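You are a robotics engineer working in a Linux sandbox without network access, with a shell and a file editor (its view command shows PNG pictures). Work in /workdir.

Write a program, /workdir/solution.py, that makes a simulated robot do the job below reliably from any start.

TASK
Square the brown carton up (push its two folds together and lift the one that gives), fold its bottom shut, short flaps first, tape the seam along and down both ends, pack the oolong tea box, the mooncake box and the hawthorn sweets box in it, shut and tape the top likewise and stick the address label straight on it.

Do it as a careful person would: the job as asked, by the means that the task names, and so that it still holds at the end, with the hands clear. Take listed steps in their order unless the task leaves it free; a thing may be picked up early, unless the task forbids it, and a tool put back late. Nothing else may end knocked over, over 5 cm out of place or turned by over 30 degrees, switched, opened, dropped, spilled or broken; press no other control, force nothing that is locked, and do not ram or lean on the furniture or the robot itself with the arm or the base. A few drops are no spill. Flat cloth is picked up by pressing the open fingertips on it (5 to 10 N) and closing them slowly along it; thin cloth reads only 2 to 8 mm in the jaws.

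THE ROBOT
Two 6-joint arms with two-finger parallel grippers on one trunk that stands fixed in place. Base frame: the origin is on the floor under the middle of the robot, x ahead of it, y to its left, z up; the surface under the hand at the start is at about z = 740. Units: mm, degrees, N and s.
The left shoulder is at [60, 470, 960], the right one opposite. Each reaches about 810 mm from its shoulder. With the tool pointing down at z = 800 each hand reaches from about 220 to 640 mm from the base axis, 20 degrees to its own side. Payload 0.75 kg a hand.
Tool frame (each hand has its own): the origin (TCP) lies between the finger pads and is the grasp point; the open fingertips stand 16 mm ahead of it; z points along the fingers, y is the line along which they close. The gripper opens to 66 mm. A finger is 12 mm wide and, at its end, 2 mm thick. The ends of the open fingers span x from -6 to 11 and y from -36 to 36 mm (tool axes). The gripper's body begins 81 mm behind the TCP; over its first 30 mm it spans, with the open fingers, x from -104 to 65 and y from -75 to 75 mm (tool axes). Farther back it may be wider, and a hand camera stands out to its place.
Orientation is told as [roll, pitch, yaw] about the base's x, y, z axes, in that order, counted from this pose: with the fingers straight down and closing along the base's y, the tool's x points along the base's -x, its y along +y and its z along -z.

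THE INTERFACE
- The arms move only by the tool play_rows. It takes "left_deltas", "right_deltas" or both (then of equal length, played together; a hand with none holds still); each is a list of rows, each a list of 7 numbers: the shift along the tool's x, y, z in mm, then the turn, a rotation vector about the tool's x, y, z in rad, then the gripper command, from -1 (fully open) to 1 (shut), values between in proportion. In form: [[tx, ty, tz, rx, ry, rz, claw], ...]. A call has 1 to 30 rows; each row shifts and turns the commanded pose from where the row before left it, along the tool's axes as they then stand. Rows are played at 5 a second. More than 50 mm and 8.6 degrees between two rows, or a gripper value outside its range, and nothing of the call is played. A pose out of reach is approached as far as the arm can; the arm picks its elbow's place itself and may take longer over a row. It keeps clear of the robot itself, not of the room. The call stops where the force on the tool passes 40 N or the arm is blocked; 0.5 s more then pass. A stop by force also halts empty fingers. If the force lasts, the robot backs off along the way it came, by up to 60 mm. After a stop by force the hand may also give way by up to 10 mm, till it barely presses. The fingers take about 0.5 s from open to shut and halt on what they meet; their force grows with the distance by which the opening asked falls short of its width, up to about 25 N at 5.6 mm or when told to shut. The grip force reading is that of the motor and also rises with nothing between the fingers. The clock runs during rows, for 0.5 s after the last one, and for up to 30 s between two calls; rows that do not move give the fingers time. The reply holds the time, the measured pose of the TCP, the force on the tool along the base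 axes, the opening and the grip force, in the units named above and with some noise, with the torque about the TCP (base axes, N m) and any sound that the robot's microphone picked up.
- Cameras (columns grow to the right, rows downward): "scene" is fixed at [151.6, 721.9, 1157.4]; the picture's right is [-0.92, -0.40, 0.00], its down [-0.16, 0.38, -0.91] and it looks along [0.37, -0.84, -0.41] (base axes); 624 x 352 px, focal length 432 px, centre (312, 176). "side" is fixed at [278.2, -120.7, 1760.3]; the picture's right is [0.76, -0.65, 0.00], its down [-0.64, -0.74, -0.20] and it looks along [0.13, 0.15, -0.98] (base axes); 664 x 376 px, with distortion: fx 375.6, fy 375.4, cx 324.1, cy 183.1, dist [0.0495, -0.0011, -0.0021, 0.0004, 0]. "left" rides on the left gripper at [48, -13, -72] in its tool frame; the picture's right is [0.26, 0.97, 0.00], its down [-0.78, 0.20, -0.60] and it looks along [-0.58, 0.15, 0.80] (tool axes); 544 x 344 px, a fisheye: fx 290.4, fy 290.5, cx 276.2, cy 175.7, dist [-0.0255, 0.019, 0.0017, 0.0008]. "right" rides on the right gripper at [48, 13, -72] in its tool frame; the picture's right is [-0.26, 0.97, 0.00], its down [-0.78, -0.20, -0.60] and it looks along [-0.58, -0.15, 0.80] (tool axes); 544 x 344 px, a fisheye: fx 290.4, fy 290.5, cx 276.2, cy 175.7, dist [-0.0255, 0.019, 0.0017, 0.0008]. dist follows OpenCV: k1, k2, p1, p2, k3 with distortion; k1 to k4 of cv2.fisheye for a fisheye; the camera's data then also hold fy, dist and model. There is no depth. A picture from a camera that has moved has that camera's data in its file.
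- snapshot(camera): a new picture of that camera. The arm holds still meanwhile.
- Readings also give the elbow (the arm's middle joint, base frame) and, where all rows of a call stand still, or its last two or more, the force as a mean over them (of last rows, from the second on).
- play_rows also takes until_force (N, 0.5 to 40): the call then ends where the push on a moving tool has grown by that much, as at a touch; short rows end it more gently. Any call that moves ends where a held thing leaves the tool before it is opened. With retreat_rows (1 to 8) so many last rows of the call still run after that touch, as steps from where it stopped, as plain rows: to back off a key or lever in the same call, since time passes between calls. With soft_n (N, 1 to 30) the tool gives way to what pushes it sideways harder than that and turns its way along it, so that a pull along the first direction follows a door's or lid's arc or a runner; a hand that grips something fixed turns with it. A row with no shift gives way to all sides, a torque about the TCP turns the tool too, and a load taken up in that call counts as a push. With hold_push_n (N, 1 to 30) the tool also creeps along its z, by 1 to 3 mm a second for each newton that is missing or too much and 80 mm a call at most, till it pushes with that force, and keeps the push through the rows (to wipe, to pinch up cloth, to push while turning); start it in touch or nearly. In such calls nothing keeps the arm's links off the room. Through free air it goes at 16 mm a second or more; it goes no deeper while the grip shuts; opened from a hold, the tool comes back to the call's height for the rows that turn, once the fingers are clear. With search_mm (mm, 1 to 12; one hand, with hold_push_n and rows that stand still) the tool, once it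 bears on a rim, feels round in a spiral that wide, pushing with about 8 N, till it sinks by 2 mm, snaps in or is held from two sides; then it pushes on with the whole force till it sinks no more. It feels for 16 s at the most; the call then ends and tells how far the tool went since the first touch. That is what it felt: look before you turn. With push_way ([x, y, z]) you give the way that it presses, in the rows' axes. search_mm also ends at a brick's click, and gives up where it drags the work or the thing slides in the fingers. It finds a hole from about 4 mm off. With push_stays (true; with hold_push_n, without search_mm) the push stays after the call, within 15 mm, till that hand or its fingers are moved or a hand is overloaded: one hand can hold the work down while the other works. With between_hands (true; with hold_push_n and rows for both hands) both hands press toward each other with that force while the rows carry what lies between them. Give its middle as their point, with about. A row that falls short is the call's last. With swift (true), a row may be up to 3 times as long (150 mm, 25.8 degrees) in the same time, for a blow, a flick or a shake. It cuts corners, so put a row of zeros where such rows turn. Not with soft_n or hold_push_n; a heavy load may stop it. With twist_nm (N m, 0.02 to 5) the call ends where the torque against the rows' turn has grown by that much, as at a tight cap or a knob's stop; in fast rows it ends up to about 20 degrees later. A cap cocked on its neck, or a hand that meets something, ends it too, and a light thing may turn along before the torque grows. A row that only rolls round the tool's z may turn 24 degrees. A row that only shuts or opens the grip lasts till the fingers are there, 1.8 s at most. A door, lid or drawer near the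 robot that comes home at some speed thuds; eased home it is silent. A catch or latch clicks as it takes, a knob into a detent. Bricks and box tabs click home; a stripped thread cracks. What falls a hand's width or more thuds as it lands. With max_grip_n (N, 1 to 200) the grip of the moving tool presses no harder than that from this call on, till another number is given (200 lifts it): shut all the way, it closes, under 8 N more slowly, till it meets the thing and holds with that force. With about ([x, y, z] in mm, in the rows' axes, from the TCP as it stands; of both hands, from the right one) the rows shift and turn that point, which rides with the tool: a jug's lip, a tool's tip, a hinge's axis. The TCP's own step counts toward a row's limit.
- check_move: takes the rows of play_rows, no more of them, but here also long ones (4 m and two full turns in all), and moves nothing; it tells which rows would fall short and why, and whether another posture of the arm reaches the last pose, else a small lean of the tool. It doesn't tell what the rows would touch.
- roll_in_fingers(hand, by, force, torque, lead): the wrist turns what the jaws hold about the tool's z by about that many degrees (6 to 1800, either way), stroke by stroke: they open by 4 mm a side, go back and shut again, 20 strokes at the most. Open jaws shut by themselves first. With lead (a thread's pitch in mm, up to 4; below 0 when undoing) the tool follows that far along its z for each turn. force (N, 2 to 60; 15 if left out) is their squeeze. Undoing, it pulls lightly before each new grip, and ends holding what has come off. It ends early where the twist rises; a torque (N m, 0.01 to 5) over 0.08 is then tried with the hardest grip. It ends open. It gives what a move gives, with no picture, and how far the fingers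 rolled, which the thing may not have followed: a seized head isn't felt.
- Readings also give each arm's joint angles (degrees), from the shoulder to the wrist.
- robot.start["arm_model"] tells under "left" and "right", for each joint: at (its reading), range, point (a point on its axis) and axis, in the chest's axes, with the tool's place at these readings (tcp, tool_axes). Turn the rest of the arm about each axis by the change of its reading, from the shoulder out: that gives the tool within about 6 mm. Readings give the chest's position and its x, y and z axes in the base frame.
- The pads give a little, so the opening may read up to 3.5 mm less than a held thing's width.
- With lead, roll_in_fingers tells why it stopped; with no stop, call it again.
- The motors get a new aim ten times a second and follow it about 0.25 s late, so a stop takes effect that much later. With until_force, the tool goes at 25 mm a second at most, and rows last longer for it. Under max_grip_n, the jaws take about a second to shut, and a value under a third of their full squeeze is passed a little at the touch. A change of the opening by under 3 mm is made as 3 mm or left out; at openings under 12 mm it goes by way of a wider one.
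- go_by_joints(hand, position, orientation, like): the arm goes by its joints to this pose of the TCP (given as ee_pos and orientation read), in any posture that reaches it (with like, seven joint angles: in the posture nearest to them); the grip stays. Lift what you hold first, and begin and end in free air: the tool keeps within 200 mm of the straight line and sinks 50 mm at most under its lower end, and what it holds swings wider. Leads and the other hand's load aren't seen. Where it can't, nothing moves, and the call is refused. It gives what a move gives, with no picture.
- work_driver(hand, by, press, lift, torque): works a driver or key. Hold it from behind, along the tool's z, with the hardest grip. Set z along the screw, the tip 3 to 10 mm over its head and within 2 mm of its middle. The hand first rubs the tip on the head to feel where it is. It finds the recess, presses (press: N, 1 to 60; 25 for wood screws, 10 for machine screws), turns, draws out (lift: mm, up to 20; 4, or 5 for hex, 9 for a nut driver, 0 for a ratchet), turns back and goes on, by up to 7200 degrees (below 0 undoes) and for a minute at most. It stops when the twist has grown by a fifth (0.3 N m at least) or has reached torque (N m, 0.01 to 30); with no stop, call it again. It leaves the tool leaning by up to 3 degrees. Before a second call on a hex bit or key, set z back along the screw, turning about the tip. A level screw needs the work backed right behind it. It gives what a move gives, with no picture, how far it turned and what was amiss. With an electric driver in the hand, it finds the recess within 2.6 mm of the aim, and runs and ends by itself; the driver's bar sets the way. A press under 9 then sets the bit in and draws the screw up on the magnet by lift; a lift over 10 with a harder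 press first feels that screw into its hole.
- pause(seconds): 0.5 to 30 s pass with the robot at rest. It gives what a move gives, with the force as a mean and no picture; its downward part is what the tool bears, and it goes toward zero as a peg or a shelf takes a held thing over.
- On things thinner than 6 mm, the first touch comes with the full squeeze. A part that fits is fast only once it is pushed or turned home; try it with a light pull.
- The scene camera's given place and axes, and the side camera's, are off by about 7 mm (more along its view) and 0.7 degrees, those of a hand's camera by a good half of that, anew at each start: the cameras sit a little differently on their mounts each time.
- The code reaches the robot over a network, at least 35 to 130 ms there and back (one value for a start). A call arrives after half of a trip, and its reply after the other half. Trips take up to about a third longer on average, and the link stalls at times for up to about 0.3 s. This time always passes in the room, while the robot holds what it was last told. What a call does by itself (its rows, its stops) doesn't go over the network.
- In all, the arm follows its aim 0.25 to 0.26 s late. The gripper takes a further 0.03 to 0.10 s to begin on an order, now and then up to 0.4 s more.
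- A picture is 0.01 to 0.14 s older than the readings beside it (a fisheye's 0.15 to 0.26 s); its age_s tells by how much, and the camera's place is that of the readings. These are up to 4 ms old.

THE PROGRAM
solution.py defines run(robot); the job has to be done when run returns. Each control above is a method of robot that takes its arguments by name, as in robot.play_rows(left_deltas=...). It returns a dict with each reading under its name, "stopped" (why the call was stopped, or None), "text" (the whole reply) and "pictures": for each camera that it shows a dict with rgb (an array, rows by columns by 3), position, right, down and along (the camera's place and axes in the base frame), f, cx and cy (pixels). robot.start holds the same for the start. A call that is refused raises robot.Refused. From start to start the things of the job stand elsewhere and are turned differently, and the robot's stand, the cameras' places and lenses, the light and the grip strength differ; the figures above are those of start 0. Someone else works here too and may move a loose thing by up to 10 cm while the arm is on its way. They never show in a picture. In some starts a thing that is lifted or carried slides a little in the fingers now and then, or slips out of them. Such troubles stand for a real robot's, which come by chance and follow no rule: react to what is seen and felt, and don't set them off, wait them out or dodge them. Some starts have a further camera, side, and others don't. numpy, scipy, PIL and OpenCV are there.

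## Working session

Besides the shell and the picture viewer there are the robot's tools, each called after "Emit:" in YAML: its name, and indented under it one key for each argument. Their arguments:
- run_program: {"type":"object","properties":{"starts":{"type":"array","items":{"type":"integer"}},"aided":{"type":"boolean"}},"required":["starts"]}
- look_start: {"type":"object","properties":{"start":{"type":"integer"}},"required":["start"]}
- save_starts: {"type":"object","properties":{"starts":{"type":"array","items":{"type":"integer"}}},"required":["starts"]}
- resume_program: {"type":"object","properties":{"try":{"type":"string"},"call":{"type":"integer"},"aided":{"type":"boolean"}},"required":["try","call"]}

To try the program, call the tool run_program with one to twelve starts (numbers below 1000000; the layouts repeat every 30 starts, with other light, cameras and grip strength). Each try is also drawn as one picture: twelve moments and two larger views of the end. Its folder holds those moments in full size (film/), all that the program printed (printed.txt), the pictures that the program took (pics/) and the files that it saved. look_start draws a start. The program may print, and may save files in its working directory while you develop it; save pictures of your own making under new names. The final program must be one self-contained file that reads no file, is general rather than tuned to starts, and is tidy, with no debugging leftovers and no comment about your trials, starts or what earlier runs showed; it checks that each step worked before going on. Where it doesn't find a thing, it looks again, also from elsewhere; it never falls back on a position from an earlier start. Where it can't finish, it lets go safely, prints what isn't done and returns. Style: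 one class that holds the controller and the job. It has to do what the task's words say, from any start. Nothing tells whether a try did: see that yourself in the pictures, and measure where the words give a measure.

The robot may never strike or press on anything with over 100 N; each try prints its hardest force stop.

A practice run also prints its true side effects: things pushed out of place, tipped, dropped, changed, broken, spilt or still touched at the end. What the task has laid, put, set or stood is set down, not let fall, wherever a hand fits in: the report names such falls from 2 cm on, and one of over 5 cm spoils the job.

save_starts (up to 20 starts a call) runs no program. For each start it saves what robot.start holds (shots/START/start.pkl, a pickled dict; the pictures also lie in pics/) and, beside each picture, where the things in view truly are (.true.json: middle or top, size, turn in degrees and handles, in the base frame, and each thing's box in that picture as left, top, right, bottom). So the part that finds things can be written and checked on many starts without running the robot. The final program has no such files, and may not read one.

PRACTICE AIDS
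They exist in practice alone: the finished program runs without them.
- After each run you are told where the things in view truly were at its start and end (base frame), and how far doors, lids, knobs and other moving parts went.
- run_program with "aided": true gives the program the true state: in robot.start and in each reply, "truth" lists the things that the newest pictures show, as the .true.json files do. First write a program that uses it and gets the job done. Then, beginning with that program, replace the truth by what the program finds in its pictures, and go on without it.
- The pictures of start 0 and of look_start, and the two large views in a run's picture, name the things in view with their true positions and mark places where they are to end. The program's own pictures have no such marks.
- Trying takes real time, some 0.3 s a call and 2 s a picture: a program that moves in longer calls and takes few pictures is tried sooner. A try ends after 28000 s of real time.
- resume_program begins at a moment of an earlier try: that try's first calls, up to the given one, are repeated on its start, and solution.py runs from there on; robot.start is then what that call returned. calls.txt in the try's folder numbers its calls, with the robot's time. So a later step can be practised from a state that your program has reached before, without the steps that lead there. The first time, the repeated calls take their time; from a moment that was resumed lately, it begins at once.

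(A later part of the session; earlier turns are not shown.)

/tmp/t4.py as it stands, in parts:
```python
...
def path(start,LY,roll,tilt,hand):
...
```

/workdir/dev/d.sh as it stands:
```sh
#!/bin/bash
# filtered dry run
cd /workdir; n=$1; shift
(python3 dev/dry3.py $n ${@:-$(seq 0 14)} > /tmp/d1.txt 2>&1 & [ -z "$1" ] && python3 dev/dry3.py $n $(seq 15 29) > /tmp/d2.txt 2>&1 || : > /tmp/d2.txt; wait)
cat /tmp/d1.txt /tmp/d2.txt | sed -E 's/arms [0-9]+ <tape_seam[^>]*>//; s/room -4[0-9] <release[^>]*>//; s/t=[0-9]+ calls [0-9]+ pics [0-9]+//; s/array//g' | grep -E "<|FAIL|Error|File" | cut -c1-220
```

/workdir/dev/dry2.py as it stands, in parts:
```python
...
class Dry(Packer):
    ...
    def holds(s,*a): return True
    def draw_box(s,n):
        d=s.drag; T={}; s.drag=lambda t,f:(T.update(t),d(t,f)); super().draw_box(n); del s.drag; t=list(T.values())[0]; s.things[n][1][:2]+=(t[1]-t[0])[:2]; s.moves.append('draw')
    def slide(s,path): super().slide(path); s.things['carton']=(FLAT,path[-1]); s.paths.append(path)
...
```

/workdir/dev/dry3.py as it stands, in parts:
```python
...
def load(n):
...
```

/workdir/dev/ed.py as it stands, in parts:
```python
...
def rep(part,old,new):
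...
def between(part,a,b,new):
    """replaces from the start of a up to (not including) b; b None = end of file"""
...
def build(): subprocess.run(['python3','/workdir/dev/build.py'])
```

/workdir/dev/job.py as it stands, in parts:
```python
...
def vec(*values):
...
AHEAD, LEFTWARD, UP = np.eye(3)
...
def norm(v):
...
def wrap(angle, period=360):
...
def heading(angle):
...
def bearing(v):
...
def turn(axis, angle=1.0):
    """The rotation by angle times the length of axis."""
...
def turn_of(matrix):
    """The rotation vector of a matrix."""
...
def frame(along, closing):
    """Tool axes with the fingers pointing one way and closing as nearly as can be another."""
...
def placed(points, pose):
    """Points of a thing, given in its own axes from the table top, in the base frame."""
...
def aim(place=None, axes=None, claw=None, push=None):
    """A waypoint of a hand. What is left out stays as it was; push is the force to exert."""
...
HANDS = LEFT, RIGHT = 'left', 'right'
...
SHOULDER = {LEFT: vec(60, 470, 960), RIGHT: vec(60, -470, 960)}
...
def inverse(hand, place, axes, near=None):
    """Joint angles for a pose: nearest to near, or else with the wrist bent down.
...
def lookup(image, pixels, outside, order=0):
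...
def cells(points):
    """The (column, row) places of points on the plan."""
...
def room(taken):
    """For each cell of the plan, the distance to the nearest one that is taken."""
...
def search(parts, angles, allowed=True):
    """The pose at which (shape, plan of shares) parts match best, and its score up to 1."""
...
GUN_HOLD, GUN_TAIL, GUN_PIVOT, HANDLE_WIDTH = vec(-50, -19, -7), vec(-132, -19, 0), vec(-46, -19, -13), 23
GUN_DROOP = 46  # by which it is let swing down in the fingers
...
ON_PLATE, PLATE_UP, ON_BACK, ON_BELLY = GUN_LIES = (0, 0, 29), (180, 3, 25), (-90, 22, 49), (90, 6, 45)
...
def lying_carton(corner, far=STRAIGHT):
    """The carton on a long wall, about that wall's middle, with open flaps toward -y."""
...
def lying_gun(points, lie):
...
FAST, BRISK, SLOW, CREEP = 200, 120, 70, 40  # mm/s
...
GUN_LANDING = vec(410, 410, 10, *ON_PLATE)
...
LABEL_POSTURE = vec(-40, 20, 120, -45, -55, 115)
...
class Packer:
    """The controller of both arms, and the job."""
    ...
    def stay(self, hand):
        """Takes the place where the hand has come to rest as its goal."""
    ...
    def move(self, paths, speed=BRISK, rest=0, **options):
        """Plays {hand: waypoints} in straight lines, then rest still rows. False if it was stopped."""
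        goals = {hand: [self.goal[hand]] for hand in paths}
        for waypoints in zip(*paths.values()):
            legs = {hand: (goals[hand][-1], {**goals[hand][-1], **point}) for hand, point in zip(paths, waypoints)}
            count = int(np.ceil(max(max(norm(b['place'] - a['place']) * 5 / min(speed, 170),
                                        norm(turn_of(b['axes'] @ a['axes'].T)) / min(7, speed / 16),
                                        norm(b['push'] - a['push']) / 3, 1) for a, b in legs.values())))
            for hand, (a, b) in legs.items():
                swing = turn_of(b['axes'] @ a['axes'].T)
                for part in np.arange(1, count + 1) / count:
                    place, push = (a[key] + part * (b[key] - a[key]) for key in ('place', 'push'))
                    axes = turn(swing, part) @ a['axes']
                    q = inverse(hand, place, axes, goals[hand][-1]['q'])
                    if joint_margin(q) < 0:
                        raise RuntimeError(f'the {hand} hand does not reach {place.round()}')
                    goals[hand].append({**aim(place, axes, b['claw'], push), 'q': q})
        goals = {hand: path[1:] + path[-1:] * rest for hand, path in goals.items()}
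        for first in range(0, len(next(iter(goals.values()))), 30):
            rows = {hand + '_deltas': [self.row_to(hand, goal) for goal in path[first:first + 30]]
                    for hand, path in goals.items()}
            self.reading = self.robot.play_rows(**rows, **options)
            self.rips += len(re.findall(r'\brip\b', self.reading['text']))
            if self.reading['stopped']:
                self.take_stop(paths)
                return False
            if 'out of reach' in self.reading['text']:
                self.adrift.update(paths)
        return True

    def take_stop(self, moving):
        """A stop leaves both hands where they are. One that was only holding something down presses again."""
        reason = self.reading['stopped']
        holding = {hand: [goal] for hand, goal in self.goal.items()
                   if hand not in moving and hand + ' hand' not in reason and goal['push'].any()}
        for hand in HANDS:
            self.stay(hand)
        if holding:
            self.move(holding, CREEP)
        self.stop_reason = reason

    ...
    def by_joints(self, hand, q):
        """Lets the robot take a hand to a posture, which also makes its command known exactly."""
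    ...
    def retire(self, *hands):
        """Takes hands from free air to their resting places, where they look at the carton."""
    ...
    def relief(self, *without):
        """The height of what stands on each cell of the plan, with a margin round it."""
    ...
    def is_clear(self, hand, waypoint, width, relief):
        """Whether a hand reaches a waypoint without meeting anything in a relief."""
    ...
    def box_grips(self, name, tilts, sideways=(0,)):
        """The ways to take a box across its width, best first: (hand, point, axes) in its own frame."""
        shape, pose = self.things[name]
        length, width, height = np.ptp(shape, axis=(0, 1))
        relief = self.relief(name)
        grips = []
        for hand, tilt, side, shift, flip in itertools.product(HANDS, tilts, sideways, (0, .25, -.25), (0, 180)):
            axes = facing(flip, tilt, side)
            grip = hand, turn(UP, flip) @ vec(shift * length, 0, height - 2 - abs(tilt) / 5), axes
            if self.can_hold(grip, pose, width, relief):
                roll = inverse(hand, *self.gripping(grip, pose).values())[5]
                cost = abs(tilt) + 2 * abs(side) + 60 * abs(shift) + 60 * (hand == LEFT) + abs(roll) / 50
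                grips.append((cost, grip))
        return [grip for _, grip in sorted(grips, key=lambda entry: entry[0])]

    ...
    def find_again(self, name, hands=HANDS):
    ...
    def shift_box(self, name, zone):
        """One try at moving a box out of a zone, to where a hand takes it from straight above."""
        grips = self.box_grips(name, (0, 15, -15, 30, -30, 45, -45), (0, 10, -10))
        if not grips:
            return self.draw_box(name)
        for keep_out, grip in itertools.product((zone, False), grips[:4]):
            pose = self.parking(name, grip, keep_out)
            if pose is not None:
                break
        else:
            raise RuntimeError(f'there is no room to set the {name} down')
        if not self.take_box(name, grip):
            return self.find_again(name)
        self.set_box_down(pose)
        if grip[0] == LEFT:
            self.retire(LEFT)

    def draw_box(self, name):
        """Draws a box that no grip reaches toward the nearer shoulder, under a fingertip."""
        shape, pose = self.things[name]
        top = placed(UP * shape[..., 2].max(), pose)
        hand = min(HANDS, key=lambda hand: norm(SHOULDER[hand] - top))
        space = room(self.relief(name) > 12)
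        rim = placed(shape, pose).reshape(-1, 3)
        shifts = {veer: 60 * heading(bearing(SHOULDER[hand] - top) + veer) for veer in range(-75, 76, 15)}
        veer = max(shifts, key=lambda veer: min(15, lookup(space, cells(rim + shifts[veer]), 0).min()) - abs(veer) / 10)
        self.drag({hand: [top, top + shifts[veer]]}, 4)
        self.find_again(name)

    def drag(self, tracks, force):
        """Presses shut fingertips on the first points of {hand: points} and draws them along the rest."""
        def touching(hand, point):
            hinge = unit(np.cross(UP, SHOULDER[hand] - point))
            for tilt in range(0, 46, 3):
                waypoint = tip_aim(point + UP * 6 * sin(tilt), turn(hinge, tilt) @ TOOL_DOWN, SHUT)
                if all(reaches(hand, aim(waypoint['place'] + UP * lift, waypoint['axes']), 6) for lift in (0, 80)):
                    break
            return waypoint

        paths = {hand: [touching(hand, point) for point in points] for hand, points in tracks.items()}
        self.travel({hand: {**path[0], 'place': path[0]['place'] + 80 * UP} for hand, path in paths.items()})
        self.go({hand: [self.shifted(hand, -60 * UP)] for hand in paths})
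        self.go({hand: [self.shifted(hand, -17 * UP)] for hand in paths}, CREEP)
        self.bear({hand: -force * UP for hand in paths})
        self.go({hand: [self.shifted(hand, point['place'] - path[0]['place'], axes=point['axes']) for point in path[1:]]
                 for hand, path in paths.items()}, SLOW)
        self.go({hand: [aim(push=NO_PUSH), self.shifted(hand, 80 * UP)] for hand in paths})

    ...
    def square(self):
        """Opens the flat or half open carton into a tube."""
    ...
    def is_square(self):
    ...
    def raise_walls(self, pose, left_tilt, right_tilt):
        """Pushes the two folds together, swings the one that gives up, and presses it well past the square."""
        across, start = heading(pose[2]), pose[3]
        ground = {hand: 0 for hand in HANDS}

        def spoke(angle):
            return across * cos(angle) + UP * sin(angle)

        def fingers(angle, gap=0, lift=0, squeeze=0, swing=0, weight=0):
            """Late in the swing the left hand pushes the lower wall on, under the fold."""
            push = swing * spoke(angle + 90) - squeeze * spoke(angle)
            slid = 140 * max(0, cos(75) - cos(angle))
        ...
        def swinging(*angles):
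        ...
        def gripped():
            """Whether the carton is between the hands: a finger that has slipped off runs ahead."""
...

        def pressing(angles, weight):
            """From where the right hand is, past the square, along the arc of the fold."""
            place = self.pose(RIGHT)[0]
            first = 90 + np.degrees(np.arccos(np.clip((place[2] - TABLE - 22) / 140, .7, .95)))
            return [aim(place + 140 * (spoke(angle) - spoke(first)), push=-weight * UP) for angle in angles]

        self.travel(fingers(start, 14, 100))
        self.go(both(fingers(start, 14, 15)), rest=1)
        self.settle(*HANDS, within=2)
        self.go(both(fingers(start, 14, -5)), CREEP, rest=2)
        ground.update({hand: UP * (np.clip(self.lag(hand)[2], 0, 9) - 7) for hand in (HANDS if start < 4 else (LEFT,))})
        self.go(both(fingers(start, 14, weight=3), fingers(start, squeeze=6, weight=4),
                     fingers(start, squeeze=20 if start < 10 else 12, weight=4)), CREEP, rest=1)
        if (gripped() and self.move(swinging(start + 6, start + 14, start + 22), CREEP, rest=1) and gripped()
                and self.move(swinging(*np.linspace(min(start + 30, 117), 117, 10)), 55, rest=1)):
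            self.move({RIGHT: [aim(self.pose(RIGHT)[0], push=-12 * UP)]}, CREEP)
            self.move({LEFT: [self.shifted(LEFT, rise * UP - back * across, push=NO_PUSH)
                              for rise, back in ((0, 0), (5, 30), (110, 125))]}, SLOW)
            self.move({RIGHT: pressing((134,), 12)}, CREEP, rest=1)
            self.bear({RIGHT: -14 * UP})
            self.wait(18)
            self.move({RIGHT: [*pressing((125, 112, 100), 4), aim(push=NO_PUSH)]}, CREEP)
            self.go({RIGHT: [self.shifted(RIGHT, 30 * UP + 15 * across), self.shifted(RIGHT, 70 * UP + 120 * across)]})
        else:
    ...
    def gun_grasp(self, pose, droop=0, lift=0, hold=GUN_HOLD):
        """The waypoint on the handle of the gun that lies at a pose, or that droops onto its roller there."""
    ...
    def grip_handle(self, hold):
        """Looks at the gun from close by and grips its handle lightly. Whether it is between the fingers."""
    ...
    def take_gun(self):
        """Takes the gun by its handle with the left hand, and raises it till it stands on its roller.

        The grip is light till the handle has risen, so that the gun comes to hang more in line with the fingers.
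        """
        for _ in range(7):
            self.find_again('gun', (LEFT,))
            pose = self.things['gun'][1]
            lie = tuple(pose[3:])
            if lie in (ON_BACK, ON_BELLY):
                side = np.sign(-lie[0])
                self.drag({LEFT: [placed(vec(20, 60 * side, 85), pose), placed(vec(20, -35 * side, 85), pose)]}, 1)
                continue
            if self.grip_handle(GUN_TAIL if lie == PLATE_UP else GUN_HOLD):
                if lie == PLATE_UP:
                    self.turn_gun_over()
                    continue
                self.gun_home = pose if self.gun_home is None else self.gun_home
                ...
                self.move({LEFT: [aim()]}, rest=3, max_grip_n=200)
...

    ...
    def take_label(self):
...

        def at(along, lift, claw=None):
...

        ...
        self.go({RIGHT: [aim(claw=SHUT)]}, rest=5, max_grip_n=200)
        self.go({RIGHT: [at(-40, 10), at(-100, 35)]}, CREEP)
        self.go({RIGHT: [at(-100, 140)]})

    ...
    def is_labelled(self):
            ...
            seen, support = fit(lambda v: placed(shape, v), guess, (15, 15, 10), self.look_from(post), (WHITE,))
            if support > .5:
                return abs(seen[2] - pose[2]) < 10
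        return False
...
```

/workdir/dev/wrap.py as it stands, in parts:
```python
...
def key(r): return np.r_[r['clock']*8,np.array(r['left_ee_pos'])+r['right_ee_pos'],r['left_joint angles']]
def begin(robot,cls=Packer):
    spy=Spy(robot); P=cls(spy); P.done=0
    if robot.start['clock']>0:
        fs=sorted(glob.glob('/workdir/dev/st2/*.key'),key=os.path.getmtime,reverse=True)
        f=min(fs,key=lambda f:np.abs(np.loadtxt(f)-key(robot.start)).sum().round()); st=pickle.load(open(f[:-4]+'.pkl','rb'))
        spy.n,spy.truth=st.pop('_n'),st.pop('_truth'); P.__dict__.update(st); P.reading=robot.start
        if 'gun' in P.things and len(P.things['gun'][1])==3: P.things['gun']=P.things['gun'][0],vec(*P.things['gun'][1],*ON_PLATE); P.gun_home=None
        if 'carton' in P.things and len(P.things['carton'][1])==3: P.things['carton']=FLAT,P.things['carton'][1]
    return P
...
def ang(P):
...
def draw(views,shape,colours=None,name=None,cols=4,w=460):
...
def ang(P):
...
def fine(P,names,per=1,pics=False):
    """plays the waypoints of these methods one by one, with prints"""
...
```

```bash
cd /workdir; RUN=108_start25 dev/p.sh 90 150; echo; RUN=108_start7 dev/p.sh 160 216; echo;  RUN=108_start16 dev/p.sh 540 615
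```

```text
== call 94 t=122 laid
 !!#100 ['stopped in row 28 (right hand): the force on the tool passed its limit at 40 N (the readings are from after the stop); the commanded pose is now the measured one']
 fit find_carton [364.1 43.4 -98.1 94.2] 0.29
 fit find_carton [372.6 102.1 -99.1 56.7] 0.93
NOT YET #108 square the carton T 368 103 742 y-99 t0 lw=56
 fit find_carton [375.7 87.3 -99.5 57. ] 0.95
NOT YET #127 square the carton T 372 89 742 y-99 t0 lw=56
 fit find_carton [353.4 -71. -99.3 122.9] 0.55
 fit find_carton [378.6 79.5 -99.8 56.8] 0.96
NOT YET #148 square the carton T 375 80 742 y-100 t0 lw=56
GAVE UP early

 !!#160 ['heard: rip']
 #160 w 21.8 a 0 T roller [86 3 11] believed [88 -8 10] rot [-3 -1 0] carton [3 -2 1]
 !!#162 ['heard: rip']
 !!#165 ['heard: rip, rip']
 #165 w 22.4 a 0 T roller [119 15 -70] believed [107 -17 -53] rot [5 -10 -5] carton [2 -1 1]
 !!#167 ['heard: snap']
 !!#170 ['heard: thud', 'stopped in row 13 (left hand): the held thing left the tool; the commanded pose is now the measured one']
FAIL #170 shut and tape the bottom RuntimeError('the arm was stopped (stopped in row 13 (left hand): the held thing left the tool; the commanded pose is now the measured one)') [('seal', 1721), ('return_gun', 1653), ('travel', 747), ('go', 685)]
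 #170 l 508 278 1014 lag 0 0 0 F 1 0 0 w 0.0 || r 295 -5 1019 lag 0 0 0 F -1 -1 0 w 60.2 T 293 89 861 y-139 t90 kb=90 fb=90 lb=90 lw=88 rb=90
Trying to shut and tape the bottom: the arm was stopped (stopped in row 13 (left hand): the held thing left the tool; the commanded pose is now the measured one)
 fit find_carton [338.4 30.8 40.5 90. 90. 90. 90. ] 0.85
 fit find_carton [338.4 30.8 40.5 90. 90. 90. 90. ] 0.85
 fit find_carton [338.4 30.8 40.5 88.1 85.1 88. 86.4] 0.87
== call 192 t=329 shut and tape the bottom T red tape gun [604.0, 103.0, 769.0] yaw=79.0 tilt=0 foot_top_z=[740.0, 798.0]
 fit find_gun [600.9 101.7 78.7] 0.89
 fit find_gun [601.1 101.9 78.6] 0.86
FAIL #201 put the tape gun back RuntimeError('the left hand does not reach [531. 119. 901.]') [('grip_handle', 1459), ('travel', 747), ('go', 684), ('move', 656)]
 #201 l 335 317 1064 lag 1 0 0 F -3 1 -2 w 65.9 || r 335 -318 1065 lag 0 -1 0 F -3 -2 -2 w 65.9
Trying to put the tape gun back: the left hand does not reach [531. 119. 901.]
 fit find_gun [601. 101.9 78.6] 0.82
NOT YET #215 put the tape gun back
 fit find_gun [600.9 101.7 78.5] 0.86
 fit find_gun [601.1 101.8 78.4] 0.82

== call 541 t=884 shut and tape the top T 286 88 792 y46 t90 kb=90 kt=90 fb=90 ft=90 lb=89 lt=90 lw=88 rb=89 rt=90 T red tape gun [442.0, 392.0, 769.0] yaw=13.0 tilt=0 foot_top_z=[740.0, 798.0]
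 fit find_feeder [ 429.2 -319.4 4. ] 0.87
 !!#557 ["right hand out of reach, approached as far as the arm can: row 12 (row 12: the arm would meet the robot's body; short by 7.0 mm and 0.0 degrees)"]
 !!#558 ["right hand out of reach, approached as far as the arm can: row 1 (row 1: the arm would meet the robot's body; short by 18.0 mm and 0.0 degrees)"]
 !!#564 ["right hand out of reach, approached as far as the arm can: row 10 (row 10: the arm would meet the robot's body; short by 7.0 mm and 0.0 degrees)"]
 !!#568 ["right hand out of reach, approached as far as the arm can: row 8 (row 8: the arm would meet the robot's body; short by 6.0 mm and 0.0 degrees)"]
 !!#569 ["right hand out of reach, approached as far as the arm can: row 1 (row 1: the arm would meet the robot's body; short by 21.0 mm and 1.0 degrees)"]
 fit find_carton [301.4 144.1 48.8 90. 90. 90. 90. ] 0.57
 fit find_carton [298.4 146.6 49.9 90. 90. 90. 90. ] 0.71
 fit is_labelled [308.5 166.4 -8.3] 0.32
 fit is_labelled [214.9 151.7 92.1] 0.27
 fit is_labelled [307.6 138.9 49.9] 0.00
 fit is_labelled [189.6 187.4 49.8] 0.54
== call 604 t=966 stick the label on T 241 184 792 y49 t90 kb=90 kt=90 fb=90 ft=90 lb=89 lt=89 lw=88 rb=89 rt=89 T address label [382.0, -416.0, 1024.0] yaw=-75.0 tilt=92 foot_top_z=[964.0, 1083.0] T label feeder [446.0, -326.0, 777.0] yaw=-87.0 tilt=0 foot_to
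 fit find_gun [440.7 402.2 14.4] 0.69
 fit find_gun [440.5 402.2 14.4] 0.70
== call 615 t=974 put the tape gun back T red tape gun [442.0, 392.0, 769.0] yaw=13.0 tilt=0 foot_top_z=[740.0, 798.0]
```

View /workdir/runs/108_start16/film.png

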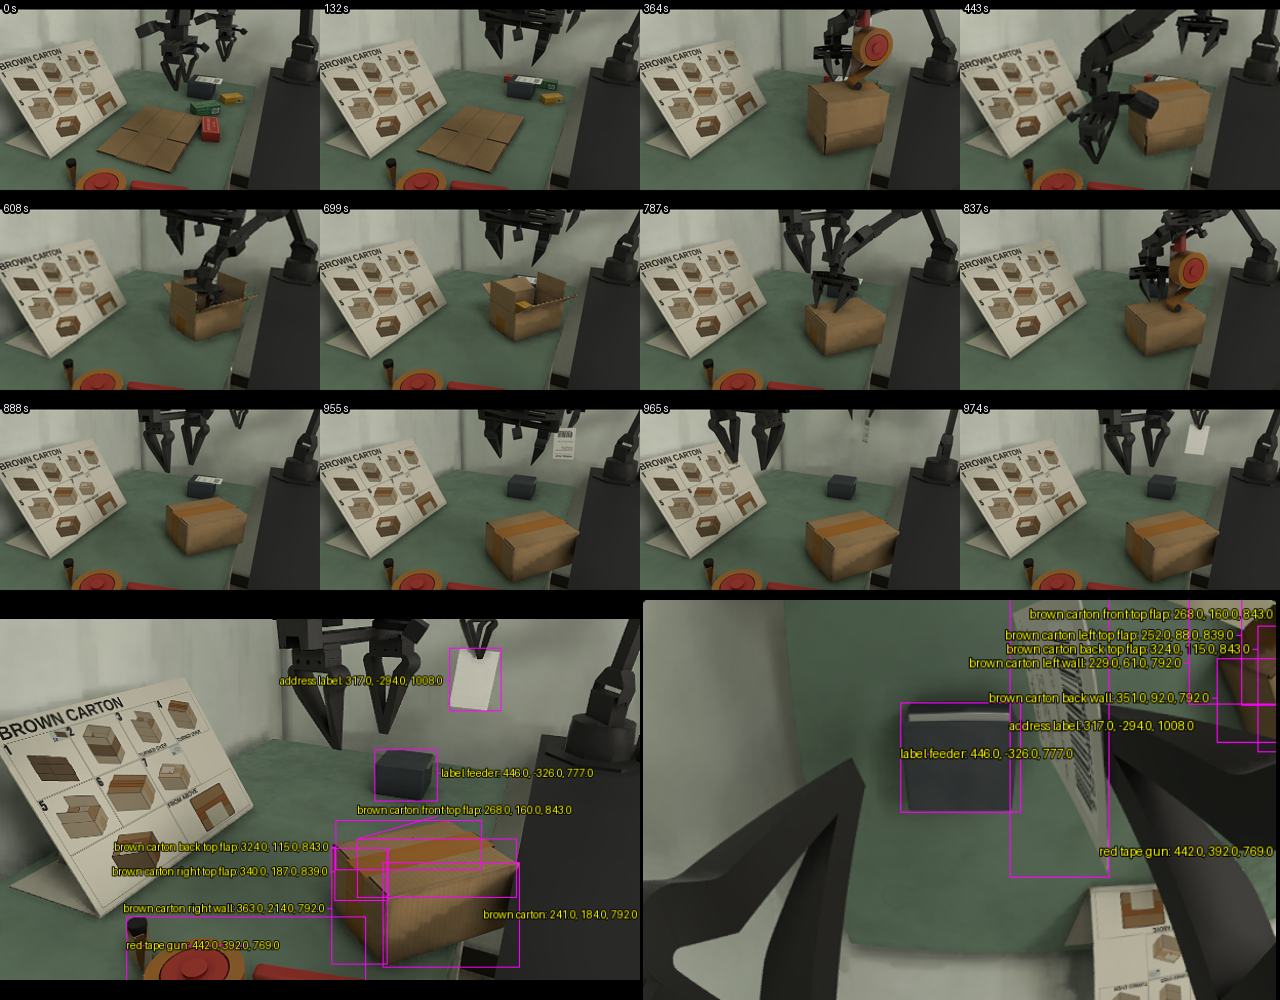

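```bash
cd /workdir; ls -la --time-style=full-iso runs/108_start*/printed.txt; sed -n 542,585p runs/108_start16/calls.txt | cut -c1-200; ls runs/108_start16/film | head -20; ls runs/108_start16/pics | tail -30
```

```text
-rw-r--r-- 1 agent agent 13481 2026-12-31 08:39:45.652288589 +0000 runs/108_start16/printed.txt
-rw-r--r-- 1 agent agent  6205 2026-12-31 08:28:58.270347224 +0000 runs/108_start25/printed.txt
-rw-r--r-- 1 agent agent  8771 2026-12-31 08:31:00.474353066 +0000 runs/108_start7/printed.txt
542 887.5 s play_rows
543 887.6 s snapshot
544 887.7 s snapshot
545 887.8 s snapshot
546 888.0 s snapshot
547 891.4 s play_rows
548 895.2 s go_by_joints
549 897.8 s play_rows
550 898.7 s play_rows
551 899.7 s play_rows
552 901.6 s play_rows
553 902.6 s play_rows
554 903.6 s play_rows
555 904.5 s play_rows
556 906.5 s play_rows
557 909.5 s play_rows
558 910.2 s play_rows
559 914.2 s play_rows
560 915.1 s play_rows
561 916.1 s play_rows
562 917.0 s play_rows
563 919.9 s play_rows
564 922.5 s play_rows
565 924.0 s play_rows
566 926.0 s play_rows
567 927.4 s play_rows
568 929.5 s play_rows
569 930.3 s play_rows
570 933.3 s go_by_joints
571 934.4 s play_rows
572 936.4 s play_rows
573 938.8 s play_rows
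574 940.7 s play_rows
575 943.1 s play_rows
576 945.9 s play_rows
577 948.2 s play_rows
578 949.8 s play_rows
579 952.3 s play_rows
580 952.4 s snapshot
581 952.5 s snapshot
582 952.7 s snapshot
583 952.8 s snapshot
584 954.4 s play_rows
585 954.4 s snapshot
00_0s.png
01_132s.png
02_364s.png
03_443s.png
04_608s.png
05_699s.png
06_787s.png
07_837s.png
08_888s.png
09_955s.png
10_965s.png
11_974s.png
632_right.json
632_right.png
633_scene.json
633_scene.png
634_side.json
634_side.png
636_left.json
636_left.png
637_right.json
637_right.png
638_scene.json
638_scene.png
639_side.json
639_side.png
642_left.json
642_left.png
643_right.json
643_right.png
644_scene.json
644_scene.png
645_side.json
645_side.png
647_left.json
647_left.png
648_right.json
648_right.png
649_scene.json
649_scene.png
650_side.json
650_side.png
```

```bash
cd /workdir; cat > solution.py <<'E'
import sys; sys.path.insert(0,'/workdir/dev')
from wrap import *
def run(robot):
    P=Packer(robot); P.retire(*HANDS)
    def probe(tag,w0,way):
        p,Q=P.command[RIGHT]
        rows=[[*((w0['place']-p)@Q),*np.radians(turn_of(Q.T@w0['axes'])),0]]+[[*(way@w0['axes']),0,0,0,0]]*29
        t=robot.check_move(right_deltas=[[float(x) for x in r] for r in rows])['text']
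        m=re.search(r'row (\d+)[^\n]{0,90}',t)
        print(tag,(w0['place']+way*(int(m.group(1))-1)).round() if m else None, m.group(0) if m else t[:100])
    for sign,post in((-1,LABEL_POSTURE),(1,LABEL_POSTURE-(0,0,0,0,0,180))):
        pin=lambda place,a,tilt:aim(place,turn(UP,a)@turn(LEFTWARD,tilt)@frame(AHEAD,sign*UP))
        w=pin(vec(420,-60,1000),46,24); P.by_joints(RIGHT,inverse(RIGHT,w['place'],w['axes'],post)); print(sign,P.goal[RIGHT]['q'])
        for y,z,a,tilt in[(10,862,46,24),(10,950,46,24),(10,1050,46,24),(-100,950,46,24),(-200,950,46,24),(10,862,46,35),(10,950,46,35),(10,862,60,24),(10,950,60,24),(-320,850,3,16),(-320,950,3,16),(-150,850,3,16)]:
            probe(f'{sign} a{a} t{tilt}',pin(vec(400,y,z),a,tilt),vec(-6,0,0))
E
```

```text
(no output)
```

Emit:
run_program:
  starts: [16]
  aided: true

```text
start 16: the program ran to its end; ended at 12 s after 29 calls; force stops 0; side effects: none; picture: runs/109_start16/film.png
truly, at the start (base frame, mm): brown carton middle [489.0, 154.0, 742.0], turned -89.0 degrees; oolong tea box middle [384.0, -142.0, 760.0], turned -139.0 degrees; brown carton inside top [445.0, 154.0, 813.0], turned -89.0 degrees; mooncake box middle [327.0, 2.0, 758.0], turned -73.0 degrees; hawthorn sweets box middle [308.0, -294.0, 756.0], turned -141.0 degrees; address label middle [420.0, -327.0, 815.0], turned -87.0 degrees; brown carton left bottom flap middle [407.0, 183.0, 748.0], turned to 0.0 degrees (shut 90.0, open 0.0); brown carton front bottom flap middle [403.0, 153.0, 742.0], turned to 0.0 degrees (shut 90.0, open 0.0); brown carton left wall middle [489.0, 184.0, 748.0], turned to 2.0 degrees (shut 90.0, open 0.0); brown carton back bottom flap middle [404.0, 13.0, 751.0], turned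 to 0.0 degrees (shut 90.0, open 0.0); brown carton left top flap middle [571.0, 185.0, 748.0], turned to 0.0 degrees (shut 90.0, open 0.0); red tape gun middle [437.0, 385.0, 769.0], turned 15.0 degrees; brown carton back wall middle [491.0, 14.0, 751.0], turned to 178.0 degrees (shut 90.0, open 0.0); brown carton front top flap middle [576.0, 155.0, 742.0], turned to 0.0 degrees (shut 90.0, open 0.0); label feeder middle [446.0, -326.0, 777.0], turned -87.0 degrees; brown carton back top flap middle [577.0, 15.0, 751.0], turned to 0.0 degrees (shut 90.0, open 0.0)
truly, at the end (base frame, mm): brown carton middle [489.0, 154.0, 742.0], turned -89.0 degrees; oolong tea box middle [384.0, -142.0, 760.0], turned -139.0 degrees; brown carton inside top [445.0, 154.0, 813.0], turned -89.0 degrees; mooncake box middle [327.0, 2.0, 758.0], turned -73.0 degrees; hawthorn sweets box middle [308.0, -294.0, 756.0], turned -141.0 degrees; address label middle [420.0, -327.0, 815.0], turned -87.0 degrees; brown carton back bottom flap middle [404.0, 13.0, 751.0], turned to 0.0 degrees (shut 90.0, open 0.0); brown carton back wall middle [491.0, 14.0, 751.0], turned to 178.0 degrees (shut 90.0, open 0.0); brown carton back top flap middle [577.0, 15.0, 751.0], turned to 0.0 degrees (shut 90.0, open 0.0); brown carton left bottom flap middle [407.0, 183.0, 748.0], turned to 0.0 degrees (shut 90.0, open 0.0); label feeder middle [446.0, -326.0, 777.0], turned -87.0 degrees; brown carton front bottom flap middle [403.0, 153.0, 742.0], turned to 0.0 degrees (shut 90.0, open 0.0); red tape gun middle [437.0, 385.0, 769.0], turned 15.0 degrees; brown carton left wall middle [489.0, 184.0, 748.0], turned to 2.0 degrees (shut 90.0, open 0.0); brown carton front top flap middle [576.0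, 155.0, 742.0], turned to 0.0 degrees (shut 90.0, open 0.0); brown carton left top flap middle [571.0, 185.0, 748.0], turned to 0.0 degrees (shut 90.0, open 0.0)
truly, parts that move: brown carton left bottom flap turns from 90 (shut) to 0 (open) degrees: 0 at the start, 0 to 0 on the way, 0 at the end; brown carton front bottom flap turns from 90 (shut) to 0 (open) degrees: 0 at the start, 0 to 0 on the way, 0 at the end; brown carton left wall turns from 90 (shut) to 0 (open) degrees: 2 at the start, 2 to 2 on the way, 2 at the end; brown carton back bottom flap turns from 90 (shut) to 0 (open) degrees: 0 at the start, 0 to 0 on the way, 0 at the end; brown carton left top flap turns from 90 (shut) to 0 (open) degrees: 0 at the start, 0 to 0 on the way, 0 at the end; brown carton back wall turns from 90 (shut) to 0 (open) degrees: 178 at the start, 178 to 178 on the way, 178 at the end; brown carton front top flap turns from 90 (shut) to 0 (open) degrees: 0 at the start, 0 to 0 on the way, 0 at the end; brown carton back top flap turns from 90 (shut) to 0 (open) degrees: 0 at the start, 0 to 0 on the way, 0 at the end
-1 [-50.1  10.1 112.9 -22.7  -9.7 110.7]
-1 a46 t24 [268.  10. 862.] row 23, 24, 25, 26, 27, 28, 29, 30 (row 23: the arm would meet the robot's body; short by 6.0 mm
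-1 a46 t24 None every row is in reach
-1 a46 t24 [ 400.   10. 1050.] row 1, 2, 3, 4, 5, 6, 7, 8 (row 1: joint 6 at its end (1 is at the shoulder); short by 22.0 mm 
-1 a46 t24 None every row is in reach
-1 a46 t24 None every row is in reach
-1 a46 t35 [232.  10. 862.] row 29, 30 (row 29: the arm would meet the robot's body; short by 4.0 mm and 0.0 degrees; no cle
-1 a46 t35 [400.  10. 950.] row 1, 2, 3, 4, 5, 6, 7, 8, 9, 10 (row 1: joint 6 at its end (1 is at the shoulder); short by 2
-1 a60 t24 [250.  10. 862.] row 26, 27, 28, 29, 30 (row 26: the arm would meet the robot's body; short by 6.0 mm and 0.0 deg
-1 a60 t24 None every row is in reach
-1 a3 t16 [ 286. -320.  850.] row 20, 21, 22, 23, 24, 25, 26, 27, 28, 29, 30 (row 20: the arm would meet the robot's body; sho
-1 a3 t16 None every row is in reach
-1 a3 t16 [ 292. -150.  850.] row 19, 20, 21, 22, 23, 24, 25, 26, 27, 28, 29, 30 (row 19: the arm would meet the robot's body;
1 [-50.1  10.1 112.9 -22.7  -9.7 -69.3]
1 a46 t24 [262.  10. 862.] row 24, 25, 26, 27, 28, 29, 30 (row 24: the arm would meet the robot's body; short by 10.0 mm an
1 a46 t24 None every row is in reach
1 a46 t24 None every row is in reach
1 a46 t24 None every row is in reach
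1 a46 t24 None every row is in reach
1 a46 t35 [226.  10. 862.] row 30 (row 30: the arm would meet the robot's body; short by 7.0 mm and 0.0 degrees; no clear p
1 a46 t35 None every row is in reach
1 a60 t24 [244.  10. 862.] row 27, 28, 29, 30 (row 27: the arm would meet the robot's body; short by 7.0 mm and 0.0 degrees
1 a60 t24 None every row is in reach
1 a3 t16 [ 286. -320.  850.] row 20, 21, 22, 23, 24, 25, 26, 27, 28, 29, 30 (row 20: the arm would meet the robot's body; sho
1 a3 t16 [ 238. -320.  950.] row 28, 29, 30 (row 28: the arm would meet the robot's body; short by 4.0 mm and 0.0 degrees; no
1 a3 t16 [ 286. -150.  850.] row 20, 21, 22, 23, 24, 25, 26, 27, 28, 29, 30 (row 20: the arm would meet the robot's body; sho
```

```bash
cd /workdir; cat > /tmp/e.py <<'E'
import sys; sys.path.insert(0,'dev'); from ed import *
rep('30_core',"""            if self.reading['stopped']:
                self.take_stop(paths)
                return False
            if 'out of reach' in self.reading['text']:
                self.adrift.update(paths)
        return True
""","""            if self.reading['stopped'] or 'out of reach' in self.reading['text']:
                self.take_stop(paths)
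                return False
        return True
""")
rep('30_core',"reason = self.reading['stopped']\n","reason = self.reading['stopped'] or 'out of reach'\n")
rep('80_label',"""[at(-40, 10), at(-100, 35)]}, CREEP)
""","""[at(-40, 10), at(-70, 35), at(-95, 85)]}, CREEP)
""")
rep('80_label',"""            if support > .5:
                return abs""","""            if support > .5 and norm(seen[:2] - guess[:2]) < 45:
                return abs""")
rep('50_carton',"ground = {hand: 0 for hand in HANDS}","ground = {LEFT: 0, RIGHT: -12 * UP * (start > 4)}")
rep('50_carton',"""        if (gripped() and self.move(swinging(start + 6, start + 14, start + 22), CREEP, rest=1) and gripped()
                and self.move(swinging(*np.linspace(min(start + 30, 117), 117, 10)), 55, rest=1)):
""","""        if gripped() and self.move(swinging(start + 6, start + 14, start + 22), CREEP, rest=1) and gripped():
            self.move(swinging(*np.linspace(min(start + 30, 117), 117, 10)), 55, rest=1)
        if (self.pose(RIGHT)[0] - self.pose(LEFT)[0]) @ across < 205:
""")
between('40_table',"    def draw_box(self, name):","    def drag(self, tracks, force):",'''    def draw(self, name, spot, hand, toward, distance, force):
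        """Draws a thing that no grip reaches by the freest way toward a place, under a fingertip on a spot of its top."""
        shape, pose = self.things[name]
        top = placed(spot, pose)
        space = room(self.relief(name) > 12)
        rim = placed(shape, pose).reshape(-1, 3)
        shifts = {veer: distance * heading(bearing(toward[:2] - top[:2]) + veer) for veer in range(-75, 76, 15)}
        veer = max(shifts, key=lambda veer: min(15, lookup(space, cells(rim + shifts[veer]), 0).min()) - abs(veer) / 10)
        self.drag({hand: [top, top + shifts[veer]]}, force)

''')
rep('40_table',"""            return self.draw_box(name)
""","""            shape, pose = self.things[name]
            hand = LEFT if pose[1] > 0 else RIGHT
            self.draw(name, UP * shape[..., 2].max(), hand, SHOULDER[hand], 60, 4)
            return self.find_again(name)
""")
rep('60_tape',"""            if self.grip_handle(GUN_TAIL if lie == PLATE_UP else GUN_HOLD):
""","""            hold, relief = GUN_TAIL if lie == PLATE_UP else GUN_HOLD, self.relief('gun')
            if not all(self.is_clear(LEFT, self.gun_grasp(pose, droop, lift, hold), 46, relief)
                       for droop, lift in ((0, 8), (0, 130), (GUN_DROOP, 0))):
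                self.draw('gun', lying_gun(vec(30, 0, 0), lie) + 25 * UP, LEFT, GUN_LANDING, 90, 9)
                continue
            if self.grip_handle(hold):
""")
rep('60_tape',"for _ in range(7):\n            self.find_again('gun'","for _ in range(9):\n            self.find_again('gun'")
build()
E
python3 /tmp/e.py; grep -n "def between" -A8 dev/ed.py; grep -n "def draw" -A14 dev/job.py | head -40; sed -i 's/    def draw_box(s,n):/    def draw(s,n,*a):/; s/super().draw_box(n)/super().draw(n,*a)/' dev/dry2.py; dev/d.sh 5
```

```text
5:def between(part,a,b,new):
6-    """replaces from the start of a up to (not including) b; b None = end of file"""
7-    f=glob.glob(f'/workdir/dev/src/{part}*.py')[0]; s=open(f).read(); assert s.count(a)==1,(s.count(a),a[:60]); i=s.index(a); j=len(s) if b is None else s.index(b,i+1); open(f,'w').write(s[:i]+new+s[j:])
8-def build(): subprocess.run(['python3','/workdir/dev/build.py'])
1047:    def draw(self, name, spot, hand, toward, distance, force):
1048-        """Draws a thing that no grip reaches by the freest way toward a place, under a fingertip on a spot of its top."""
1049-        shape, pose = self.things[name]
1050-        top = placed(spot, pose)
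1051-        space = room(self.relief(name) > 12)
1052-        rim = placed(shape, pose).reshape(-1, 3)
1053-        shifts = {veer: distance * heading(bearing(toward[:2] - top[:2]) + veer) for veer in range(-75, 76, 15)}
1054-        veer = max(shifts, key=lambda veer: min(15, lookup(space, cells(rim + shifts[veer]), 0).min()) - abs(veer) / 10)
1055-        self.drag({hand: [top, top + shifts[veer]]}, force)
1056-
1057-    def drag(self, tracks, force):
1058-        """Presses shut fingertips on the first points of {hand: points} and draws them along the rest."""
1059-        def touching(hand, point):
1060-            hinge = unit(np.cross(UP, SHOULDER[hand] - point))
1061-            for tilt in range(0, 46, 3):
12 square the c  arms 113 joint 31 q6 31 room 6 <square:1179.raise_walls:1237 ('l', 50, ([420., 280., 804.]))>
25 square the c  arms 113 joint 23 q6 14 room 4 <square:1179.raise_walls:1237 ('l', 46, ([402., 364., 802.]))>
25 stand it on   arms 182 joint 22 q6 27 room 8 <stand_up:1268 ('l', 20, ([183.,  97., 843.]))>
```

```bash
cd /workdir; cat > /tmp/e.py <<'E'
import sys; sys.path.insert(0,'dev'); from ed import *
between('50_carton',"        if gripped() and self.move(swinging(start + 6","            self.move({RIGHT: [aim(self.pose(RIGHT)[0], push=-12","""        if (gripped() and self.move(swinging(start + 6, start + 14, start + 22), CREEP, rest=1) and gripped()
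                and (self.move(swinging(*np.linspace(min(start + 30, 117), 117, 10)), 55, rest=1) or past_square())):
""")
rep('50_carton',"""        def pressing(angles, weight):""","""        def past_square():
            return (self.pose(RIGHT)[0] - self.pose(LEFT)[0]) @ across < 205

        def pressing(angles, weight):""")
build()
s=open('dev/wrap.py').read()
s=s.replace("def begin(robot,cls=Packer):","def begin(robot,n='*',cls=Packer):").replace("glob.glob('/workdir/dev/st2/*.key')","glob.glob('/workdir/dev/st2/*_%s.key'%n)")
s=s.replace("P.__dict__.update(st); P.reading=robot.start\n","P.__dict__.update(st); P.reading=robot.start\n        if n!='*': [P.stay(h) for h in HANDS]\n")
open('dev/wrap.py','w').write(s)
E
python3 /tmp/e.py; cat > solution.py <<'E'
import sys; sys.path.insert(0,'/workdir/dev')
from wrap import *
def run(robot):
    P=begin(robot,94); P.things['carton']=lying_carton(56),vec(372,102,-99,56); print(P.is_square()); P.attempt=1
    fine(P,['raise_walls'],2); P.square(); print(P.is_square()); ang(P)
E
```

```text
(no output)
```

Emit:
resume_program:
  try: "108_start25"
  call: 108
  aided: true

```text
start 25: the program crashed; ended at 178 s after 32 calls; force stops 1, the hardest at 40 N; side effects: none; picture: runs/110_start25/film.png
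truly, at the start (base frame, mm): brown carton middle [411.0, 148.0, 742.0], turned -80.0 degrees; oolong tea box middle [296.0, -173.0, 760.0], turned -18.0 degrees; brown carton inside top [367.0, 140.0, 813.0], turned -80.0 degrees; mooncake box middle [519.0, -315.0, 758.0], turned 9.0 degrees; hawthorn sweets box middle [381.0, -387.0, 756.0], turned 14.0 degrees; address label middle [466.0, -172.0, 815.0], turned -61.0 degrees; label feeder middle [488.0, -159.0, 777.0], turned -61.0 degrees; brown carton right bottom flap middle [360.0, -34.0, 744.0], turned to -0.0 degrees (shut 90.0, open 0.0); brown carton back bottom flap middle [351.0, -5.0, 751.0], turned to 0.0 degrees (shut 90.0, open 0.0); brown carton right wall middle [441.0, -20.0, 744.0], turned to 2.0 degrees (shut 90.0, open 0.0); brown carton back wall middle [436.0, 10.0, 751.0], turned to 178.0 degrees (shut 90.0, open 0.0); brown carton front bottom flap middle [326.0, 132.0, 742.0], turned to 0.0 degrees (shut 90.0, open 0.0); brown carton left bottom flap middle [325.0, 163.0, 748.0], turned to 0.0 degrees (shut 90.0, open 0.0); brown carton left wall middle [406.0, 177.0, 748.0], turned to 2.0 degrees (shut 90.0, open 0.0); brown carton back top flap middle [521.0, 25.0, 751.0], turned to 0.0 degrees (shut 90.0, open 0.0); brown carton left top flap middle [487.0, 192.0, 748.0], turned to 0.0 degrees (shut 90.0, open 0.0)
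truly, at the end (base frame, mm): brown carton middle [368.0, 103.0, 742.0], turned -99.0 degrees; oolong tea box middle [337.0, -281.0, 760.0], turned 30.0 degrees; brown carton inside top [324.0, 110.0, 813.0], turned -99.0 degrees; mooncake box middle [519.0, -315.0, 758.0], turned 9.0 degrees; hawthorn sweets box middle [381.0, -387.0, 756.0], turned 14.0 degrees; address label middle [466.0, -172.0, 815.0], turned -61.0 degrees; brown carton left bottom flap middle [296.0, 178.0, 803.0], turned to -0.0 degrees (shut 90.0, open 0.0); red tape gun middle [420.0, 396.0, 769.0], turned 15.0 degrees; brown carton left wall middle [378.0, 165.0, 803.0], turned to 56.2 degrees (shut 90.0, open 0.0); brown carton left top flap middle [459.0, 153.0, 803.0], turned to -0.0 degrees (shut 90.0, open 0.0); brown carton back bottom flap middle [271.0, 40.0, 862.0], turned to 0.1 degrees (shut 90.0, open 0.0); brown carton back wall middle [356.0, 27.0, 862.0], turned to 123.8 degrees (shut 90.0, open 0.0); brown carton front bottom flap middle [283.0, 116.0, 742.0], turned to 0.3 degrees (shut 90.0, open 0.0); label feeder middle [488.0, -159.0, 777.0], turned -61.0 degrees; brown carton right wall middle [347.0, -36.0, 801.0], turned to 56.2 degrees (shut 90.0, open 0.0); brown carton right bottom flap middle [265.0, -23.0, 801.0], turned to 0.0 degrees (shut 90.0, open 0.0)
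truly, parts that move: brown carton right bottom flap turns from 90 (shut) to 0 (open) degrees: -0 at the start, -0 to -0 on the way, 0 at the end; brown carton back bottom flap turns from 90 (shut) to 0 (open) degrees: 0 at the start, 0 to 0.1 on the way, 0.1 at the end; brown carton right wall turns from 90 (shut) to 0 (open) degrees: 2 at the start, 2 to 114.9 on the way, 56.2 at the end; brown carton back wall turns from 90 (shut) to 0 (open) degrees: 178 at the start, 65.1 to 178 on the way, 123.8 at the end; brown carton front bottom flap turns from 90 (shut) to 0 (open) degrees: 0 at the start, 0 to 0.3 on the way, 0.3 at the end; brown carton left bottom flap turns from 90 (shut) to 0 (open) degrees: 0 at the start, 0 to 0 on the way, -0 at the end; brown carton left wall turns from 90 (shut) to 0 (open) degrees: 2 at the start, 2 to 114.9 on the way, 56.2 at the end; brown carton back top flap turns from 90 (shut) to 0 (open) degrees: 0 at the start, 0 to 0.5 on the way, 0.5 at the end
Traceback (most recent call last):
  File "solution.py", line 4, in run
    P=begin(robot,94); P.things['carton']=lying_carton(56),vec(372,102,-99,56); print(P.is_square()); P.attempt=1
                                                                                      ~~~~~~~~~~~^^
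  File "/workdir/dev/job.py", line 1185, in is_square
    corner = self.find_carton(lying_carton, [pushed, *(vec(*pose[:3], angle) for angle in (2, 25, 50))])[3]
             ~~~~~~~~~~~~~~~~^^^^^^^^^^^^^^^^^^^^^^^^^^^^^^^^^^^^^^^^^^^^^^^^^^^^^^^^^^^^^^^^^^^^^^^^^^^
  File "/workdir/dev/job.py", line 1164, in find_carton
    self.things['carton'] = self.insist(finder, 'carton', hands)
                            ~~~~~~~~~~~^^^^^^^^^^^^^^^^^^^^^^^^^
  File "/workdir/dev/job.py", line 813, in insist
    raise RuntimeError(f'the {name} is not to be seen')
RuntimeError: the carton is not to be seen
```

```bash
cd /workdir; dev/p.sh
```

```text
Traceback (most recent call last):
 File "solution.py", line 4, in run
 P=begin(robot,94); P.things['carton']=lying_carton(56),vec(372,102,-99,56); print(P.is_square()); P.attempt=1
 ~~~~~~~~~~~^^
 File "/workdir/dev/job.py", line 1185, in is_square
 corner = self.find_carton(lying_carton, [pushed, *(vec(*pose[:3], angle) for angle in (2, 25, 50))])[3]
 ~~~~~~~~~~~~~~~~^^^^^^^^^^^^^^^^^^^^^^^^^^^^^^^^^^^^^^^^^^^^^^^^^^^^^^^^^^^^^^^^^^^^^^^^^^^
 File "/workdir/dev/job.py", line 1164, in find_carton
 self.things['carton'] = self.insist(finder, 'carton', hands)
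 ~~~~~~~~~~~^^^^^^^^^^^^^^^^^^^^^^^^^
 File "/workdir/dev/job.py", line 813, in insist
 raise RuntimeError(f'the {name} is not to be seen')
RuntimeError: the carton is not to be seen
```

```bash
cd /workdir; ls -la --time-style=full-iso dev/st2/*_94.*; ls runs/110_start25/pics | head -8; python3 - <<'E'
import pickle,glob
for f in glob.glob('dev/st2/*_94.pkl'):
    s=pickle.load(open(f,'rb')); print(f,s['reading']['clock'],s['things']['carton'][1],s['table_tone'].keys(),s['done'])
E
```

```text
-rw-r--r-- 1 agent agent    278 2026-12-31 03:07:50.332963385 +0000 dev/st2/179868647033_94.key
-rw-r--r-- 1 agent agent 600585 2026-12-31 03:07:50.332046644 +0000 dev/st2/179868647033_94.pkl
-rw-r--r-- 1 agent agent    277 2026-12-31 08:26:52.975178963 +0000 dev/st2/179870561297_94.key
-rw-r--r-- 1 agent agent 596422 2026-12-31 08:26:52.974427831 +0000 dev/st2/179870561297_94.pkl
128_side.json
128_side.png
133_left.json
133_left.png
134_right.json
134_right.png
135_scene.json
135_scene.png
dev/st2/179870561297_94.pkl 122.2 [359.81865992  94.96685642 -99.67347358] dict_keys(['left', 'right', 'scene', 'side']) 1
dev/st2/179868647033_94.pkl 149.2 [390.21929401  11.58776041 -92.27341331  91.73616972] dict_keys(['left', 'right', 'scene', 'side']) 2
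```

View /workdir/runs/110_start25/film.png

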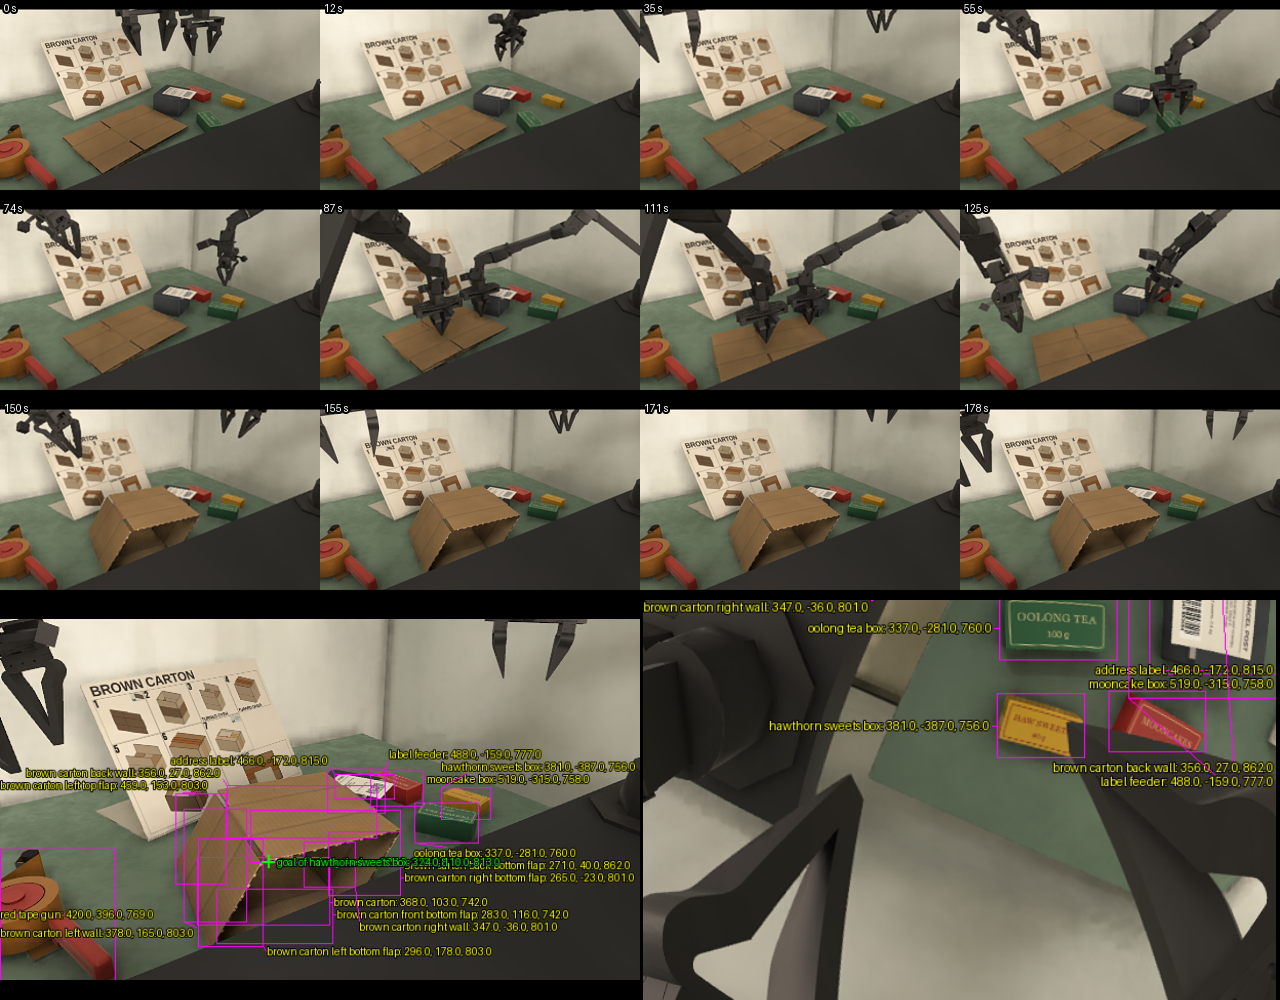

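```bash
cd /workdir; find dev/st2 -type f ! -newermt '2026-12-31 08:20:00' | wc -l; mkdir -p dev/st2_old; find dev/st2 -type f ! -newermt '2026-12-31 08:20:00' -exec mv {} dev/st2_old/ \; ; ls dev/st2 | wc -l
```

```text
238
42
```

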